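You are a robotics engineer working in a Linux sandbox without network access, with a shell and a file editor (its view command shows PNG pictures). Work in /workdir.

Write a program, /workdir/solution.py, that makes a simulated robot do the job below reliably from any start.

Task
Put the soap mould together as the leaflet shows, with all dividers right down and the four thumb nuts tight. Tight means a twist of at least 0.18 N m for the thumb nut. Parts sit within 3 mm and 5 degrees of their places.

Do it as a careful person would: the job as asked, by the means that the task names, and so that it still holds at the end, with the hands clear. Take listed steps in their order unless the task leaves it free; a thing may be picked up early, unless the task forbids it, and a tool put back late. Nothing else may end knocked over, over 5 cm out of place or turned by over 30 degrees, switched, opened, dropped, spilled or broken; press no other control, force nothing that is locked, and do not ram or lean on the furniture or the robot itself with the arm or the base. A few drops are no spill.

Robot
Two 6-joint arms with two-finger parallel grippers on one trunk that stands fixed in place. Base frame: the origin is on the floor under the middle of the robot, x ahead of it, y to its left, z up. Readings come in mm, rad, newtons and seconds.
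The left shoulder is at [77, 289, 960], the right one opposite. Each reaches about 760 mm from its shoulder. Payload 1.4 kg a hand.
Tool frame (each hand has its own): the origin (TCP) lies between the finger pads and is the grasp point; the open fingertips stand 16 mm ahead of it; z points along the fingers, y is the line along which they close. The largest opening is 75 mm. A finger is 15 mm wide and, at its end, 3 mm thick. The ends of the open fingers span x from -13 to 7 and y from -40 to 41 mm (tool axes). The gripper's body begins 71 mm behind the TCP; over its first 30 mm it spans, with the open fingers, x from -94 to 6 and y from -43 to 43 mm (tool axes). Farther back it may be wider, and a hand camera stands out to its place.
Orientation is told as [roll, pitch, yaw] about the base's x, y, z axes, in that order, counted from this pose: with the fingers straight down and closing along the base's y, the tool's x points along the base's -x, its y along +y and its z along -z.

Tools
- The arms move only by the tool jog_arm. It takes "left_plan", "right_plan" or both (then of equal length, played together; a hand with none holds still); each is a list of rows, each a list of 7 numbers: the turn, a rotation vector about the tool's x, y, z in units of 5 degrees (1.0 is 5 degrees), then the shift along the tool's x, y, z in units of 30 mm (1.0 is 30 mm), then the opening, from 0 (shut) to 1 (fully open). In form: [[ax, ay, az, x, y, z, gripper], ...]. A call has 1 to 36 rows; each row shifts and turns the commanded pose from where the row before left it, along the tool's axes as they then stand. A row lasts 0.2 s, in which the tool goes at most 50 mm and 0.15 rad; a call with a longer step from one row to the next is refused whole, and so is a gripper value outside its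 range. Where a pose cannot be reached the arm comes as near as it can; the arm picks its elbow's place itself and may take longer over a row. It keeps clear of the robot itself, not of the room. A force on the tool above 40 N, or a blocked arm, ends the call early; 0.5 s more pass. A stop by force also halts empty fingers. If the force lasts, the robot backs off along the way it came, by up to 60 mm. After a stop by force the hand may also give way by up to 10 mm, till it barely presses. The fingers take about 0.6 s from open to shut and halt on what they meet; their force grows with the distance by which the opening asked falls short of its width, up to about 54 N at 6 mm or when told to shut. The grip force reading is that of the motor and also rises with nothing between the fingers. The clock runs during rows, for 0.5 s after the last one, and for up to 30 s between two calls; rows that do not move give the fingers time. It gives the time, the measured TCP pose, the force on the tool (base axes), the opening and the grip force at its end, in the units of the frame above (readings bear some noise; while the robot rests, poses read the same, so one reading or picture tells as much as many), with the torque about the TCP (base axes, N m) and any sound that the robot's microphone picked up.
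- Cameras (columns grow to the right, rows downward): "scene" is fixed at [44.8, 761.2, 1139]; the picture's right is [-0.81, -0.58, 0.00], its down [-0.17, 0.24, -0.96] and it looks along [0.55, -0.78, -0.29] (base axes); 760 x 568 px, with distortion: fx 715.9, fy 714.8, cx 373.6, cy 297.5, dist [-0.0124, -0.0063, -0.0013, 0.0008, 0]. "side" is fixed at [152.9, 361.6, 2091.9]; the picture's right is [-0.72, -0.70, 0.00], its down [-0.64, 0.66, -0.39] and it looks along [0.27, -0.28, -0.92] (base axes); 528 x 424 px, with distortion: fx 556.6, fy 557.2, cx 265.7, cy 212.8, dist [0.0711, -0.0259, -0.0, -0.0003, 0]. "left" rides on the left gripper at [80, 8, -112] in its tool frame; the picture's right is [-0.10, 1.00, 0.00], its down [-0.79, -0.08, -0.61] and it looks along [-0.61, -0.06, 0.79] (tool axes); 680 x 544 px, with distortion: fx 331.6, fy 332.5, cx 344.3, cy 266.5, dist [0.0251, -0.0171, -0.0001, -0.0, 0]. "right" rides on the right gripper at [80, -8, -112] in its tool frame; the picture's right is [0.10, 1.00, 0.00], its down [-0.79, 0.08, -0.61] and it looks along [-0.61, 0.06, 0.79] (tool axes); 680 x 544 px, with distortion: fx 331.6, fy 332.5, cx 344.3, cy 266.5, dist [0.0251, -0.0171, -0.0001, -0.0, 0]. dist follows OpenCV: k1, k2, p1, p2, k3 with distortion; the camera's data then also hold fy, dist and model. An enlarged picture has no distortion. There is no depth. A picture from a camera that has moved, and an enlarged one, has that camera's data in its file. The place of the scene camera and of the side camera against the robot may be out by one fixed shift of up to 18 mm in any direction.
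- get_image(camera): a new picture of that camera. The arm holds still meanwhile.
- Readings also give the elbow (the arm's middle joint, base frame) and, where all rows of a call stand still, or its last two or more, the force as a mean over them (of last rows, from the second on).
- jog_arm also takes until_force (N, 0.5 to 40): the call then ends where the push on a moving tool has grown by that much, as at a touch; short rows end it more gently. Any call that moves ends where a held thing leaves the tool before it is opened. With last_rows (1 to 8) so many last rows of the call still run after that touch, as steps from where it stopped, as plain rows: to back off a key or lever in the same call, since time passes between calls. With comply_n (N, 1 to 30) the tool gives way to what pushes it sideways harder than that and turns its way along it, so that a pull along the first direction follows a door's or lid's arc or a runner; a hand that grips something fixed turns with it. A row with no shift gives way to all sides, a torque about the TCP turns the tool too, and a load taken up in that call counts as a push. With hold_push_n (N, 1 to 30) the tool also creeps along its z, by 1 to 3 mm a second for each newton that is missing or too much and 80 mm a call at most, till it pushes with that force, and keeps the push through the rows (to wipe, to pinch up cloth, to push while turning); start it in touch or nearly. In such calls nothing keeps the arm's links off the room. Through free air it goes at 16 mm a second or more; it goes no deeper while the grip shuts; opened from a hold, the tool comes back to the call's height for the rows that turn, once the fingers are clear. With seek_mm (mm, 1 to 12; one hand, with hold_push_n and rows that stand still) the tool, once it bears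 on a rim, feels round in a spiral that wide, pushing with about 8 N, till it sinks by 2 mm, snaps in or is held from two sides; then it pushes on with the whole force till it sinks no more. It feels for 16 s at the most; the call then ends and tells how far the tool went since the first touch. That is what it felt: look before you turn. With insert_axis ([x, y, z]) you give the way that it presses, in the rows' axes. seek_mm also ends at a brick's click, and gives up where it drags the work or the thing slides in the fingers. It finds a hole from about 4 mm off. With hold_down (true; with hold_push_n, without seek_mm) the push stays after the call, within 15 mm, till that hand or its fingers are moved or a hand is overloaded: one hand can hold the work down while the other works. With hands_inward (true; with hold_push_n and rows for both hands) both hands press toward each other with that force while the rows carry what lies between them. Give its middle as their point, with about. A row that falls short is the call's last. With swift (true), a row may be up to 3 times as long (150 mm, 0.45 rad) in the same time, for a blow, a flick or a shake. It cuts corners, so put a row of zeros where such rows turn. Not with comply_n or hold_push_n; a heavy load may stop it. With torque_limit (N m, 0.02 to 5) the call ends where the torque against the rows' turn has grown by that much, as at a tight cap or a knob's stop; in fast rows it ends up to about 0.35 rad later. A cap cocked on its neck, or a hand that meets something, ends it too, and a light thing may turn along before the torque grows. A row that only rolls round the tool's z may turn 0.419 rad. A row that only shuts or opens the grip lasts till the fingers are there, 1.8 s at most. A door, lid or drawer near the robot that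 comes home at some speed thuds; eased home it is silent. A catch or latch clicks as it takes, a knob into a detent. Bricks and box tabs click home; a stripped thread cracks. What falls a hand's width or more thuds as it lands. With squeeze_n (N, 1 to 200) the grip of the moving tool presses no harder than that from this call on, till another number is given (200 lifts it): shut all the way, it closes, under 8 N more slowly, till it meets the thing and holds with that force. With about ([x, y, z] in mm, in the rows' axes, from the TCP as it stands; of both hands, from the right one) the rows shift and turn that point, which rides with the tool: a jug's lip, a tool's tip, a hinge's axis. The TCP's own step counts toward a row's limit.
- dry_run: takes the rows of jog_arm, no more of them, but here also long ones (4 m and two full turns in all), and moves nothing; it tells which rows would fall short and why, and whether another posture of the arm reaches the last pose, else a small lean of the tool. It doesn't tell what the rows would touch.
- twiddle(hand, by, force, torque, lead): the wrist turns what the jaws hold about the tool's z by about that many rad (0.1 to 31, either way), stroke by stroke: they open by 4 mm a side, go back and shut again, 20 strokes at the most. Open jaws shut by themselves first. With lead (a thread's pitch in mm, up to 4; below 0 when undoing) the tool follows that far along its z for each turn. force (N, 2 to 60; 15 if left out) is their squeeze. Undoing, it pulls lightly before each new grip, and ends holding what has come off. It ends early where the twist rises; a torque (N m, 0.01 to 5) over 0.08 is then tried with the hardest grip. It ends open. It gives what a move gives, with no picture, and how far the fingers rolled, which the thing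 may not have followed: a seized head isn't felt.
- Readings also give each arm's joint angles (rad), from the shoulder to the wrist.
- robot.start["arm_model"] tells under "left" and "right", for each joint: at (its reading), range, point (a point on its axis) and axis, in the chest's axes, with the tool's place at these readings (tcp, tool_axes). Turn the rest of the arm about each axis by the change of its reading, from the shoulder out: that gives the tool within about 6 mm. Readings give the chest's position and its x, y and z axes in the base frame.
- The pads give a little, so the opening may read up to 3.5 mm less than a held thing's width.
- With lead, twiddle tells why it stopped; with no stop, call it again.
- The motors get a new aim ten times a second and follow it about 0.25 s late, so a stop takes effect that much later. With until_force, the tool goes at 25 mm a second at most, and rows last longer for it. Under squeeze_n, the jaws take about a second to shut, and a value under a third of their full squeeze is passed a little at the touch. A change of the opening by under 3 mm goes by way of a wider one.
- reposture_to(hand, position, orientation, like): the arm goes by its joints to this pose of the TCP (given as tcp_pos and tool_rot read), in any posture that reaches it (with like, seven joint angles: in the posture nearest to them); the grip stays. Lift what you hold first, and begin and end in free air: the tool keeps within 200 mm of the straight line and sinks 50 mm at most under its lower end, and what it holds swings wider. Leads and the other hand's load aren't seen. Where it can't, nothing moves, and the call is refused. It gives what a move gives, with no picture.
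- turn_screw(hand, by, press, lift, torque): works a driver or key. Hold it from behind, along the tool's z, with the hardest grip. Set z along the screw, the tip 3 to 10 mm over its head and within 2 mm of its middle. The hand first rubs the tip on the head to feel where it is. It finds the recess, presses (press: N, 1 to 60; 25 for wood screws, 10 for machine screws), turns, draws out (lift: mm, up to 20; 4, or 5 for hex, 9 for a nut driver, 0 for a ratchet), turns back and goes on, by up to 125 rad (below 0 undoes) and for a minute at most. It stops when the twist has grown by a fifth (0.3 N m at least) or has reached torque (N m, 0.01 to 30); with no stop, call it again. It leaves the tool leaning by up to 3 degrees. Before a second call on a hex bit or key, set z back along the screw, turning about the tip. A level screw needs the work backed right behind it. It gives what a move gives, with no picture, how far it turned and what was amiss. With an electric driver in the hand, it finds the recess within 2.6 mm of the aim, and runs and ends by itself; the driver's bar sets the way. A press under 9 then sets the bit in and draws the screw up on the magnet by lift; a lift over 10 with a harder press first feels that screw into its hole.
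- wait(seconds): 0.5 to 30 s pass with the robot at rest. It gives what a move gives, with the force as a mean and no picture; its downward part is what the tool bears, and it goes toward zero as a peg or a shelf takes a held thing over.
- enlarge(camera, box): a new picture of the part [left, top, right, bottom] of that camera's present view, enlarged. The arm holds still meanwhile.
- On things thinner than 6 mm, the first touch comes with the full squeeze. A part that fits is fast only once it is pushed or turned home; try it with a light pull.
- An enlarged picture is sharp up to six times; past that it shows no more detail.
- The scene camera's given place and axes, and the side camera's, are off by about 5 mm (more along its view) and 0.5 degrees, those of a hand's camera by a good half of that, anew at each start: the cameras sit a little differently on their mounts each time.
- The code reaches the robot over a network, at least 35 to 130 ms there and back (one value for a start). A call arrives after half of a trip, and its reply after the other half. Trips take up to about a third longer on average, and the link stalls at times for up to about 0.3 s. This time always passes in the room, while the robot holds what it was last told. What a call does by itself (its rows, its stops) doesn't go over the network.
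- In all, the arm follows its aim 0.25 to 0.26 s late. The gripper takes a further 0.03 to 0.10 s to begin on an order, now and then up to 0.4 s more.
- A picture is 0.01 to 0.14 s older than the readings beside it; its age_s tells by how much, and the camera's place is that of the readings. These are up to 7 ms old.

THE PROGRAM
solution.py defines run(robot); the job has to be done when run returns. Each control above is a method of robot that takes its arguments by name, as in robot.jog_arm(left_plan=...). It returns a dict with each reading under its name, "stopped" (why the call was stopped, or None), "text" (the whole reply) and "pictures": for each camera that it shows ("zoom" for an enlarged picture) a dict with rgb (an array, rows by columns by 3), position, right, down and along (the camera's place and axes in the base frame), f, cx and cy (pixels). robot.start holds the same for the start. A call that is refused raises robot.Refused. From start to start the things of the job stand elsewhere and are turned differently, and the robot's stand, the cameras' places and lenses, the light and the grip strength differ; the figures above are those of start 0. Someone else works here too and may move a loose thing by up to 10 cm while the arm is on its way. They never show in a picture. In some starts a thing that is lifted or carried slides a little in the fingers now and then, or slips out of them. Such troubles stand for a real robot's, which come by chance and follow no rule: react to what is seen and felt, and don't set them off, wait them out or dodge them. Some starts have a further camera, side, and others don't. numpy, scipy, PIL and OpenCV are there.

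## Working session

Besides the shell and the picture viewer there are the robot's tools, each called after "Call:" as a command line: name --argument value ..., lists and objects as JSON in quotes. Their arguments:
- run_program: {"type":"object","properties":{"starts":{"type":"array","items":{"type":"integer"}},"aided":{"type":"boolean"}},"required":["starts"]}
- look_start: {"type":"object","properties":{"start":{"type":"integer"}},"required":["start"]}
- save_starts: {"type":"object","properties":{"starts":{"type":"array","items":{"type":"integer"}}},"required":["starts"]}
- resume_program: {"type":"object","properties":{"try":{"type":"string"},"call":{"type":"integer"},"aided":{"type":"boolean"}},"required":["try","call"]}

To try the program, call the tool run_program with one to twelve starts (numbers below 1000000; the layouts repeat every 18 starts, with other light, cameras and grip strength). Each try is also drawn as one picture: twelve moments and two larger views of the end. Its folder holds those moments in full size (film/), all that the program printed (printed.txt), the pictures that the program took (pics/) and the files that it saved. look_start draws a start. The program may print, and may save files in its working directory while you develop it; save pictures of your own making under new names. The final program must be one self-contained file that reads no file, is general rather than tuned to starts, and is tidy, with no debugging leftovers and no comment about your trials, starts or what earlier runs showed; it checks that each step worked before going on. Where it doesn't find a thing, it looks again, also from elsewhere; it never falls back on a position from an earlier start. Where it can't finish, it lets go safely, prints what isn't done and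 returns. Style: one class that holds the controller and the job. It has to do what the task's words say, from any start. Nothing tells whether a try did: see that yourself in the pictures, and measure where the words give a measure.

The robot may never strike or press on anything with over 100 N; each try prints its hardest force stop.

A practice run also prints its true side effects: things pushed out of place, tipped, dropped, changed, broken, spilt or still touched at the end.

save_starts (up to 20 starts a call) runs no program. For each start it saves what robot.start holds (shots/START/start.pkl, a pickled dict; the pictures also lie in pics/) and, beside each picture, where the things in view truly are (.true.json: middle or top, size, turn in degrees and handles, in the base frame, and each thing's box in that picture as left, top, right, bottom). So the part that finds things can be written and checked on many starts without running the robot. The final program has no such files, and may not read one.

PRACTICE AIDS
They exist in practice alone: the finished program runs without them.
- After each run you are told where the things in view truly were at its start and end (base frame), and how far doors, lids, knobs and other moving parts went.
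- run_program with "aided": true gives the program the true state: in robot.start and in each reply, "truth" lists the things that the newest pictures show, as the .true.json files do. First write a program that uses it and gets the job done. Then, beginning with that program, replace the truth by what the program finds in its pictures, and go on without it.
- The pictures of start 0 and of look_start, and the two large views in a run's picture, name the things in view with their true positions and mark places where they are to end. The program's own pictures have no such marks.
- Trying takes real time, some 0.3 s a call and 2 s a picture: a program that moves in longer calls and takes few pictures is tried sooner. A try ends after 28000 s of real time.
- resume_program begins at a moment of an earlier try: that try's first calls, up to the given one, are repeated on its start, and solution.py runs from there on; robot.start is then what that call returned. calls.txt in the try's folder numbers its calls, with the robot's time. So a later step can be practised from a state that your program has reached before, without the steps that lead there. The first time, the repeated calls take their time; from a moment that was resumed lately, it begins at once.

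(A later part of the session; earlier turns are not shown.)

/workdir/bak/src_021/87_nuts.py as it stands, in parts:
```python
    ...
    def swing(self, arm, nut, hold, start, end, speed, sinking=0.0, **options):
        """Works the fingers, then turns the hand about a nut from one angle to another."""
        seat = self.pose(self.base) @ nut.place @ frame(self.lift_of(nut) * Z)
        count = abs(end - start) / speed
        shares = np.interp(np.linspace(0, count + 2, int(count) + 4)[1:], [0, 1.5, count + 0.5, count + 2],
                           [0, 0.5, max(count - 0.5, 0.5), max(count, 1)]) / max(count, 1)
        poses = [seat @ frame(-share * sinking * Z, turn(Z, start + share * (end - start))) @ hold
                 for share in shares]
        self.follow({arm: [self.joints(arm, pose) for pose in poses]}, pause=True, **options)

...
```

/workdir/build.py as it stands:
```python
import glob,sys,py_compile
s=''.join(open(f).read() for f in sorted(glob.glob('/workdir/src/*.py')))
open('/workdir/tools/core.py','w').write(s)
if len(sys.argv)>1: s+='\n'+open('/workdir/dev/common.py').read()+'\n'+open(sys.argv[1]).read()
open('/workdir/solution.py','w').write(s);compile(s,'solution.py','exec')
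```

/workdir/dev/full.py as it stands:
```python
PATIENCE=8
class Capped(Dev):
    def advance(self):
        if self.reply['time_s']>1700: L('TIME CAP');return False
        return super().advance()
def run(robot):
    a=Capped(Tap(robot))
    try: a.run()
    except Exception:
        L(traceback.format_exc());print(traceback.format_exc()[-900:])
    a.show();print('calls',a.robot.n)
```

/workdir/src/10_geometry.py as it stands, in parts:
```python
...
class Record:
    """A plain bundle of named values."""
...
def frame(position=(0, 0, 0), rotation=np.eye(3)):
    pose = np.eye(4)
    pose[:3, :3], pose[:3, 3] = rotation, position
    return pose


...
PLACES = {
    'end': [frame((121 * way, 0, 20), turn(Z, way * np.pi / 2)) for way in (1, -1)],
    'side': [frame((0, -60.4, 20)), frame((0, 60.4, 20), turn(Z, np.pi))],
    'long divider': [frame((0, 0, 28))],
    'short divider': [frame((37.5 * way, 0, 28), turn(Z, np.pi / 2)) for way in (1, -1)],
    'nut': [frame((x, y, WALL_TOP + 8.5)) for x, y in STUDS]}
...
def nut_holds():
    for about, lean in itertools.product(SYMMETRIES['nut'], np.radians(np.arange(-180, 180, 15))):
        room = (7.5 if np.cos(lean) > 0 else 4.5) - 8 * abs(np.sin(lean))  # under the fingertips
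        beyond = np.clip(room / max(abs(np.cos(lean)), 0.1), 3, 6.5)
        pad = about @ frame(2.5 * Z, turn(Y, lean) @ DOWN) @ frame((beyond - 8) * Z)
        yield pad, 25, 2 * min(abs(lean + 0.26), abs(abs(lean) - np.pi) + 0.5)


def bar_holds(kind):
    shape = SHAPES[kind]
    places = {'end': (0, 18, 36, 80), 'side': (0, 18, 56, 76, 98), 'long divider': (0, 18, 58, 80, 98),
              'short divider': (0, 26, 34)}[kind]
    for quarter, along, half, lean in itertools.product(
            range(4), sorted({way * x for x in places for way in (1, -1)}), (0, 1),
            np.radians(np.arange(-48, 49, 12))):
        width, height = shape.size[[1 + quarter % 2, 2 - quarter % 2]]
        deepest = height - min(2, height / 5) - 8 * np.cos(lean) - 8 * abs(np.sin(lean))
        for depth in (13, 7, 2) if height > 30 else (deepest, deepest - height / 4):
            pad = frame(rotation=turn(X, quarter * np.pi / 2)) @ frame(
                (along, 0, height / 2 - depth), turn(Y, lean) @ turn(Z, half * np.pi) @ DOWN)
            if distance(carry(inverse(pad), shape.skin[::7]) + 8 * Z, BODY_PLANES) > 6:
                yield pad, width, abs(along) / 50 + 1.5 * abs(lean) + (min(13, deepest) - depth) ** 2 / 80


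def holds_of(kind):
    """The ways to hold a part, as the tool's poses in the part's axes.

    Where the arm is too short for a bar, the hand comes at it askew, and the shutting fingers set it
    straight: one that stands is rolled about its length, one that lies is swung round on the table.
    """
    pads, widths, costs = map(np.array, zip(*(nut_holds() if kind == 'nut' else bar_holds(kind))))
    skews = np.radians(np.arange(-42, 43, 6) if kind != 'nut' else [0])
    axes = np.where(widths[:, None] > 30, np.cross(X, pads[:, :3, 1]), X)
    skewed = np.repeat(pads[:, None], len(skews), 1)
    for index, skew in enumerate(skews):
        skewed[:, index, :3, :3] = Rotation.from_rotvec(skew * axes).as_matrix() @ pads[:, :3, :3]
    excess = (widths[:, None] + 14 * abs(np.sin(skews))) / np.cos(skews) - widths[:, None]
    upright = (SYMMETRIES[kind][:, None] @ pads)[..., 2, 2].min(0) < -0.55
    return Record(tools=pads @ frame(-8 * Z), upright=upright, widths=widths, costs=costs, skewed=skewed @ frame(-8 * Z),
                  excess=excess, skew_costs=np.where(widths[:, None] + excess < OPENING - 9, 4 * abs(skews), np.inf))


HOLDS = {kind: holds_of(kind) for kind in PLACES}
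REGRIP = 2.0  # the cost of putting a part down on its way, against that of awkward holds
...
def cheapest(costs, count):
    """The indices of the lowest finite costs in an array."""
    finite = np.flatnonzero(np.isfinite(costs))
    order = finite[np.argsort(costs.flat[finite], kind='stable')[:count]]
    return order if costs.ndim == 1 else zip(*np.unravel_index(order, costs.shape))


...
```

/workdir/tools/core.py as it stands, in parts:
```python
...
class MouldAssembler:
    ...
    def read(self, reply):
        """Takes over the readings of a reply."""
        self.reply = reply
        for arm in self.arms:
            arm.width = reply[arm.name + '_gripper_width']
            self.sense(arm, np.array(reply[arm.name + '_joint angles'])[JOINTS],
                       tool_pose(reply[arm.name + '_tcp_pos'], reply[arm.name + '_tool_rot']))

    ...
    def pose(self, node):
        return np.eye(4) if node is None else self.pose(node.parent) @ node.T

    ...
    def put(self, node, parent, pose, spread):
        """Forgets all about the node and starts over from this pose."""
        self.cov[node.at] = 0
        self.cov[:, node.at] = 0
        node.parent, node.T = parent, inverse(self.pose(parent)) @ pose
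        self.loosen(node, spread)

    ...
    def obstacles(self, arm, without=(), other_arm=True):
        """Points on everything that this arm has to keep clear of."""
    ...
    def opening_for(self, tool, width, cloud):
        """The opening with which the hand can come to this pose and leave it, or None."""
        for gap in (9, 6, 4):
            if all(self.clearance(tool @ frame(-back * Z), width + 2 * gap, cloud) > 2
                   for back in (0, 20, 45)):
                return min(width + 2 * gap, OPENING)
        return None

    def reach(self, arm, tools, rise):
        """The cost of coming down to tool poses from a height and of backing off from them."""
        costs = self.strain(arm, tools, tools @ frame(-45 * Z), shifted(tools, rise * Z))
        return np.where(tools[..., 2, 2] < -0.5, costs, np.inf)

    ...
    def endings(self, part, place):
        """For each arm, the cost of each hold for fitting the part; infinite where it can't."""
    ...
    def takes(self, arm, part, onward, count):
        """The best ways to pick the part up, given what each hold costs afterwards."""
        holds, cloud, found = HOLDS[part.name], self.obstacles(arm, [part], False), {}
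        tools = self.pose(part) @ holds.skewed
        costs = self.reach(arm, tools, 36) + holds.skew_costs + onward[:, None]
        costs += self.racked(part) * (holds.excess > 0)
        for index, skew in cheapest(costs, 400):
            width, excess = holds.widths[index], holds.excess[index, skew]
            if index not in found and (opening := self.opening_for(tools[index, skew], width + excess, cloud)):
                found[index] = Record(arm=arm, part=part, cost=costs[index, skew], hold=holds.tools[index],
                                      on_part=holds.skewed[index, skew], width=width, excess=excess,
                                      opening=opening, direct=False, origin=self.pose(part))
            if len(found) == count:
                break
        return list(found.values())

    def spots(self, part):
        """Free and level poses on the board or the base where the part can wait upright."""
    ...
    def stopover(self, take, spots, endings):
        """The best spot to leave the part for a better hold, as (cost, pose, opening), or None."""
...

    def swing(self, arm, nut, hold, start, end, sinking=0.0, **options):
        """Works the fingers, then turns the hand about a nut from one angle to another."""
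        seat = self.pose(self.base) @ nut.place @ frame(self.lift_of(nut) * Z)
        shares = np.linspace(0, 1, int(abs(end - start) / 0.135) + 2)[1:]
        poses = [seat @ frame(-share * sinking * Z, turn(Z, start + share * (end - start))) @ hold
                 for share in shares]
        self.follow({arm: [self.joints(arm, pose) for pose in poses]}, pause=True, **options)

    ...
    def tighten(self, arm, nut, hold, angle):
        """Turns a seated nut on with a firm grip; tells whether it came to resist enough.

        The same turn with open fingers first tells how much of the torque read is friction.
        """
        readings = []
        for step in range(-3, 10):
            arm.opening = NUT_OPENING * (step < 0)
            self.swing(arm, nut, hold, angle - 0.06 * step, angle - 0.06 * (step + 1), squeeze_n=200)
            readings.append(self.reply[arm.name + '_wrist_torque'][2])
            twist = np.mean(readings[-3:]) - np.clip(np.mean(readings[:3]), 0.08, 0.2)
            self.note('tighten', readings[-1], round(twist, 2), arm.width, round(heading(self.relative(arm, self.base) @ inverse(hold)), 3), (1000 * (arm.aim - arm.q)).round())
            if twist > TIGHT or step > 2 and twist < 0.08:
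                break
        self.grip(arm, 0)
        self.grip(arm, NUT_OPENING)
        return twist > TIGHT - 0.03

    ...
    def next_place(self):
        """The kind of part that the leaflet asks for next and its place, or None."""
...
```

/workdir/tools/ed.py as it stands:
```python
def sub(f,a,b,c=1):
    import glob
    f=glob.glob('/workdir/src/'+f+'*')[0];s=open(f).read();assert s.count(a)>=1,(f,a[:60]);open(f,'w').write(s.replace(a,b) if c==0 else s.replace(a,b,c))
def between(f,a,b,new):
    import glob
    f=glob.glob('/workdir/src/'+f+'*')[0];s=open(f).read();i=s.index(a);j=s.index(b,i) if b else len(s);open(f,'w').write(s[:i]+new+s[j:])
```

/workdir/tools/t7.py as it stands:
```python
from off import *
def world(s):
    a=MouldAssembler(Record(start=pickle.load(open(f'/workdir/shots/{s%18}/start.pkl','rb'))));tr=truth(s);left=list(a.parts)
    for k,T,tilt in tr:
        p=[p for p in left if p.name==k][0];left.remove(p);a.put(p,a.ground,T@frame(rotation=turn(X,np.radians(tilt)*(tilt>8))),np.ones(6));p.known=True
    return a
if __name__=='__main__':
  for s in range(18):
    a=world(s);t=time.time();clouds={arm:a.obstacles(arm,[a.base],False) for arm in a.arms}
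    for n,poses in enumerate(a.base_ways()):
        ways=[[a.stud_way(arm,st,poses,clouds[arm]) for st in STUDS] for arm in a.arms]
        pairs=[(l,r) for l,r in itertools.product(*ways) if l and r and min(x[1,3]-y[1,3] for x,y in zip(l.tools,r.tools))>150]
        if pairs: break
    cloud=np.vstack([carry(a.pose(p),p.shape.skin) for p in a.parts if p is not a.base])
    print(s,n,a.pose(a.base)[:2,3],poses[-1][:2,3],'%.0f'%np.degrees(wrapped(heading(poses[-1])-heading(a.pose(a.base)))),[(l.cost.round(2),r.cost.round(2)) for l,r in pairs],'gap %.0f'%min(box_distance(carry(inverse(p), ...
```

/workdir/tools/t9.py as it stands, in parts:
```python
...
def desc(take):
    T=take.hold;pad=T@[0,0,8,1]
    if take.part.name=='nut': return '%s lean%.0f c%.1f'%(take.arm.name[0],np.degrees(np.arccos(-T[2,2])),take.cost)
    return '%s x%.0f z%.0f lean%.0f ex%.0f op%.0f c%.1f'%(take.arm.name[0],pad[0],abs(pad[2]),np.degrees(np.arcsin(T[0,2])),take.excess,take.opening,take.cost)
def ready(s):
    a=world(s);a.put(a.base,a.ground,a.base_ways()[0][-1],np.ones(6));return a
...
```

```bash
cd /workdir/tools && cat > t36.py <<'EOF'
from t9 import *
for s in (7,3):
  a=ready(s)
  for kind,places in PLACES.items():
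    for place,p in zip(places,[p for p in a.kit if p.name==kind]):
        if kind!='nut': a.put(p,a.base,a.pose(a.base)@place,np.ones(6));p.done=True;p.place=place
  kind,place=a.next_place();nuts=[p for p in a.kit if p.name=='nut'];H=HOLDS['nut']
  e=a.endings(nuts[0],place);ln=lambda i:int(np.degrees(np.arccos(-H.tools[i][2,2])).round()*np.sign(H.tools[i][2,0]))
  print([(x.name,int(np.isfinite(e[x]).sum()),sorted({(ln(i),float(e[x][i].round(1))) for i in cheapest(e[x],200)})[:12]) for x in a.arms])
  print([a.pose(p)[:3,3].round().tolist() for p in nuts])
  p=nuts[0];sp=a.spots(p);print([x for x in np.unique(sp[:,:3,3].round(),axis=0).astype(int).tolist() if x[0]<500])
  for p in nuts:
    tk=[t for arm in a.arms for t in a.takes(arm,p,np.where(H.upright,REGRIP+H.costs/2,np.inf),5)]
    print([(desc(t),(lambda s:s and (round(float(s[0]),1),s[1][:2,3].round().tolist()))(a.stopover(t,sp,e))) for t in tk[::2]])
  cloud=a.obstacles(a.left,[p],False)
  for y in (-75,-25,25,75):
    S=a.pose(a.base)@frame((y,-86,8.5));out=[]
    for arm in a.arms:
        c=a.reach(arm,S@H.tools,30);out.append(sorted({ln(i) for i in cheapest(c,400) if a.opening_for(S@H.tools[i],25,cloud)}))
    print(S[:3,3].round(),out)
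EOF
python3 t36.py
```

```text
[('left', 65, [(-60, 9.0), (-45, 4.3), (-30, 1.5), (-15, 0.9)]), ('right', 0, [])]
[[429.0, -433.0, 755.0], [483.0, -293.0, 755.0], [499.0, -399.0, 755.0], [503.0, -340.0, 755.0]]
[[338, 31, 770], [339, -19, 770], [339, 6, 770], [340, -69, 770], [340, -44, 770], [341, -119, 770], [341, -94, 770], [375, 267, 754], [377, 177, 754], [384, -213, 754], [385, -303, 754], [387, -393, 754], [405, 267, 754], [407, 177, 754], [414, -213, 754], [415, -303, 754], [417, -393, 754], [435, 268, 754], [436, 208, 754], [436, 238, 754], [437, 148, 754], [437, 178, 754], [444, -242, 754], [444, -212, 754], [445, -302, 754], [445, -272, 754], [446, -362, 754], [446, -332, 754], [447, -392, 754], [465, 268, 754], [466, 208, 754], [466, 238, 754], [467, 178, 754], [474, -241, 754], [474, -212, 754], [495, 269, 754], [496, 209, 754], [496, 239, 754], [497, 179, 754]]
[('r lean15 c2.0', None), ('r lean15 c2.0', None), ('r lean15 c2.0', None)]
[('r lean15 c2.0', None), ('r lean15 c2.0', None), ('r lean15 c2.0', None)]
[('r lean15 c2.0', None), ('r lean15 c2.0', None), ('r lean15 c2.0', None)]
[('r lean15 c2.0', None), ('r lean15 c2.0', None), ('r lean15 c2.0', None)]
[338.  31. 770.] [[-45, -30, 15, 30, 45], [-45, -30, 15, 30, 45]]
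[339. -19. 770.] [[-45, -30, 15, 30, 45], [-45, -30, 15, 30, 45]]
[340. -69. 770.] [[-45, -30, 0, 15, 30, 45], [-45, -30, 15, 30, 45]]
[ 341. -119.  770.] [[-45, -30, 0, 15, 30, 45], [-45, -30, 15, 30, 45]]
[('left', 70, [(-60, 9.0), (-45, 4.4), (-30, 1.6), (-15, 1.4)]), ('right', 0, [])]
[[458.0, -316.0, 755.0], [510.0, -215.0, 755.0], [513.0, -285.0, 755.0], [514.0, -165.0, 755.0]]
[[384, -53, 770], [385, -28, 770], [385, -3, 770], [386, 22, 770], [386, 47, 770], [387, 72, 770], [387, 97, 770], [421, -289, 754], [423, -199, 754], [430, 191, 754], [431, 281, 754], [433, 371, 754], [451, -289, 754], [453, -199, 754], [460, 191, 754], [461, 281, 754], [463, 371, 754], [481, -290, 754], [482, -260, 754], [483, -170, 754], [490, 190, 754], [490, 220, 754], [491, 250, 754], [491, 280, 754], [492, 310, 754], [492, 340, 754], [493, 370, 754]]
[('r lean15 c2.0', (4.4, [483.0, -170.0])), ('r lean15 c2.0', (4.4, [483.0, -170.0])), ('r lean15 c2.0', (4.4, [483.0, -170.0]))]
[('r lean15 c2.0', (4.4, [483.0, -170.0])), ('r lean15 c2.0', (4.4, [483.0, -170.0])), ('r lean15 c2.0', (4.4, [483.0, -170.0]))]
[('r lean15 c2.0', (4.4, [483.0, -170.0])), ('r lean15 c2.0', (4.4, [483.0, -170.0])), ('r lean15 c2.0', (4.4, [483.0, -170.0]))]
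[('r lean15 c2.0', (4.4, [483.0, -170.0])), ('r lean15 c2.0', (4.4, [483.0, -170.0])), ('r lean15 c2.0', (4.4, [483.0, -170.0]))]
[387.  97. 770.] [[-45, -30, 15, 30, 45], [-45, -30, 15, 30, 45]]
[386.  47. 770.] [[-45, -30, 15, 30, 45], [-45, -30, 15, 30, 45]]
[385.  -3. 770.] [[-45, -30, 15, 30, 45], [-45, -30, 15, 30, 45]]
[384. -53. 770.] [[-45, -30, 30, 45], [-45, -30, 15, 30, 45]]
```

```bash
cd /workdir/tools && python3 - <<'EOF'
from ed import *
sub('10',"yield pad, 25, 2 * min(abs(lean + 0.26), abs(abs(lean) - np.pi) + 0.5)","yield pad, 25, 2 * min(abs(lean + 0.26), abs(abs(lean) - np.pi) + 0.5), lean")
sub('10',"""    for quarter, along, half, lean in itertools.product(
            range(4), sorted({way * x for x in places for way in (1, -1)}), (0, 1),
            np.radians(np.arange(-48, 49, 12))):""","""    for family, (quarter, along, half, lean) in enumerate(itertools.product(
            range(4), sorted({way * x for x in places for way in (1, -1)}), (0, 1),
            np.radians(np.arange(-48, 49, 12)))):""")
sub('10',"""                yield pad, width, abs(along) / 50 + 1.5 * abs(lean) + (min(13, deepest) - depth) ** 2 / 80
""","""                cost = abs(along) / 50 + 1.5 * abs(lean) + (min(13, deepest) - depth) ** 2 / 80
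                yield pad, width, cost, family
""")
sub('10',"pads, widths, costs = map(","pads, widths, costs, families = map(")
sub('10',"upright=upright, widths=widths,","upright=upright, families=families, widths=widths,")
between('80',"        for index, skew in cheapest(costs, 400):","            if len(found) == count:",'''        for index, skew in cheapest(costs, 400):
            family, width, excess = holds.families[index], holds.widths[index], holds.excess[index, skew]
            if family not in found and (opening := self.opening_for(tools[index, skew], width + excess, cloud)):
                found[family] = Record(arm=arm, part=part, cost=costs[index, skew], hold=holds.tools[index],
                                       on_part=holds.skewed[index, skew], width=width, excess=excess,
                                       opening=opening, direct=False, origin=self.pose(part))
''')
EOF
cd ..; python3 build.py dev/full.py; cd tools; time (python3 t9.py 0 1 2 3 4 5 6 7 8 > /tmp/a.txt &  python3 t9.py 9 10 11 12 13 14 15 16 17 > /tmp/b.txt; wait); cat /tmp/a.txt /tmp/b.txt | sed 's/\. / /g; s/\.\]/]/g; s/ | screw.*//; s/lean/L/g; s/ z7//g; s/ ex0//g; s/ op[0-9]*//g' | grep "==\|NONE\|@\|HAND\|c[2-9]\." | cut -c1-130
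```

```text
== layout 0 [479.19  14.69]
   end [477 136] r x-36 L48 ex2 c3.7 | @[438  84 782] | l x0 L-12 c0.3
   side [540  16] l x0 L-36 ex3 c3.7
   side [419  14] l x0 L12 ex5 c2.6
   nut [559 137] r L30 c3.9 | @[392  88 770] | l L30 c1.6
== layout 1 [431  58]
   end [431 179] r x0 L48 c2.6 | @[391 128 782] | l x0 L0 c0.0
   side [371  58] l x18 L-36 ex3 c3.5 | @[446 408 766] | l x0 L0 c0.0
   nut [513 179] r L15 c3.4 | @[ 446 -132  754] | l L30 c1.4
   nut [349 179] r L30 c2.0
== layout 2 [431  -2]
   side [371  -2] l x98 L-36 c3.5 | @[ 476 -172  766] | r x0 L0 c0.0
   nut [513 119] r L45 c3.4 | @[386 218 754] | l L15 c0.8
== layout 3 [471.66  20.31]
   end [474 141] r x0 L-48 ex6 c2.5
   side [411  21] l x98 L-24 c3.6 | @[493 370 766] | l x0 L0 c0.3
   nut [556 140] r L30 c3.9 | @[387  97 770] | l L30 c1.6
== layout 4 [419.66 -10.31]
   end [418 111] r x-18 L-36 ex6 c2.6
   side [359 -11] l x0 z0 L48 ex14 c5.7 | HAND [325  -4 918] r x56 L0 c1.2
   nut [500 112] r L30 c3.1 | @[371 209 754] | l L15 c0.8
== layout 5 [431   8]
   end [431 129] r x0 L-36 ex6 c2.4
   nut [513 129] r L45 c3.3 | @[386 268 754] | l L15 c0.8
== layout 6 [399.66  50.96]
   end [402 172] r x0 L36 c2.5 | @[361 122 782] | l x0 L0 c0.0
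== layout 7 [425.66 -42.31]
   nut [506  80] r L30 c3.1 | @[377 177 754] | l L15 c0.9
== layout 8 [431  68]
   end [431 189] r x0 L48 c2.6 | @[431 138 782] | l x0 L0 c0.0
   side [371  68] l x-18 L48 ex2 c2.0
   nut [513 189] l L45 c3.3 | @[386 408 754] | l L15 c0.8
   nut [349 189] r L30 c2.2
== layout 9 [400  47]
== layout 10 [400.36  58.15]
== layout 11 [435.36  17.31]
   side [375  18] l x0 L-36 ex5 c3.7 | @[456 327 766] | l x0 L0 c0.0
   nut [519 137] r L45 c3.4 | @[394 238 754] | l L15 c0.8
== layout 12 [400 -12]
   end [400 109] r x-18 L-36 ex3 c2.1
   nut [482 109] r L30 c3.1 | @[336 218 754] | l L15 c0.8
   nut [ 318 -133] r L120 c4.2 | HAND [398 -64 920] l L15 c1.2
== layout 13 [478.49  33.69]
   end [476 155] r x36 L-48 ex2 c2.4
   side [539  35] l x0 z13 L-36 ex3 c2.6
   nut [558 156] r L15 c3.5 | @[ 437 -147  754] | l L30 c1.5
   nut [394 153] r L30 c2.0
== layout 14 [400  81]
   end [400 202] r x0 L48 c2.6 | @[360 151 782] | l x0 L0 c0.0
   nut [318 -40] r L45 c3.3 | @[397 -89 754] | l L15 c0.8
== layout 15 [469  66]
   end [469 187] r x0 L-12 c2.5 | @[469  -4 782] | l x0 L-12 c0.3
   side [529  66] l x0 L-12 ex3 c3.4
   side [409  66] l x0 L12 ex13 c2.8
   nut [551 187] r L15 c3.5 | @[ 484 -124  754] | l L30 c1.5
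   nut [387 187] r L15 c3.4 | @[ 484 -124  754] | l L30 c1.4
   nut [387 -55] r L120 c4.1 | HAND [398 -64 920] l L15 c1.0
== layout 16 [400  58]
   side [340  58] l x0 L-48 c3.0 | @[396 408 766] | l x0 L0 c0.0
== layout 17 [431  58]
   end [431 179] r x0 L0 ex3 c3.0 | @[391  58 782] | l x0 L0 c0.0
   nut [513 179] l L45 c3.3 | @[386 408 754] | l L15 c0.8
   nut [349 179] r L30 c2.0
real	2m34.106s
user	4m27.920s
sys	0m3.549s
```

```bash
cd /workdir/tools && python3 - <<'EOF'
from ed import *
sub('87',"start, end, sinking=0.0, **options):","start, end, sinking=0.0, speed=0.135, **options):")
sub('87',"abs(end - start) / 0.135","abs(end - start) / speed")
sub('87',"angle - 0.06 * (step + 1), squeeze_n=200)","angle - 0.06 * (step + 1), 0, 0.025, squeeze_n=200)")
EOF
cd ..; sed -i 's/>1700/>2500/' dev/full.py; python3 build.py dev/full.py; python3 -m pyflakes tools/core.py 2>&1 | head; cat > tools/names.py <<'EOF'
import ast,builtins,re,sys
f=sys.argv[1] if len(sys.argv)>1 else '/workdir/tools/core.py'
src=open(f).read();t=ast.parse(src)
defined={n.id for n in ast.walk(t) if isinstance(n,ast.Name) and isinstance(n.ctx,ast.Store)}|{n.name for n in ast.walk(t) if isinstance(n,(ast.FunctionDef,ast.ClassDef,ast.ExceptHandler))}|{a.arg for n in ast.walk(t) if isinstance(n,ast.arguments) for a in n.args+n.kwonlyargs+[x for x in(n.vararg,n.kwarg) if x]}|{(a.asname or a.name) for n in ast.walk(t) if isinstance(n,(ast.Import,ast.ImportFrom)) for a in n.names}|set(dir(builtins))
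print('undefined',{n.id for n in ast.walk(t) if isinstance(n,ast.Name)}-defined)
meth={n.name for c in t.body if isinstance(c,ast.ClassDef) for n in c.body if isinstance(n,ast.FunctionDef)}
used={n.attr for n in ast.walk(t) if isinstance(n,ast.Attribute) and isinstance(n.value,ast.Name) and n.value.id=='self' and isinstance(n.ctx,ast.Load)}
stored={n.attr for n in ast.walk(t) if isinstance(n,ast.Attribute) and isinstance(n.ctx,ast.Store)}
print('self.?',used-meth-stored,'unused methods',meth-used-{'__init__','run'})
loads={n.id for n in ast.walk(t) if isinstance(n,ast.Name) and isinstance(n.ctx,ast.Load)}
top={n.name for n in t.body if isinstance(n,ast.FunctionDef)}|{x.id for n in t.body if isinstance(n,ast.Assign) for g in n.targets for x in ast.walk(g) if isinstance(x,ast.Name)}
print('unused top',top-loads-{'run'})
kw={k.arg for n in ast.walk(t) if isinstance(n,ast.Call) for k in n.keywords}
import numpy as np,cv2,itertools,contextlib,scipy.spatial as S
known=set(dir(np))|set(dir(np.ndarray))|set(dir(cv2))|set(dir(np.linalg))|set(dir(list))|set(dir(dict))|set(dir(itertools))|set(dir(contextlib))|set(dir(S.transform.Rotation))|set(dir(str))
print('attr?',{n.attr for n in ast.walk(t) if isinstance(n,ast.Attribute)}-known-kw-stored-meth)
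EOF
python3 tools/names.py; cp -r src bak/src_022
```

```text
python3.13: No module named pyflakes
undefined set()
self.? {'note', 'show', 'save'} unused methods set()
unused top set()
attr? {'query', 'equations', 'standard_t', 'stop', 'jog_arm', 'show', 'start', 'note', 'Refused', 'default_rng', 'reposture_to', 'enlarge'}
```

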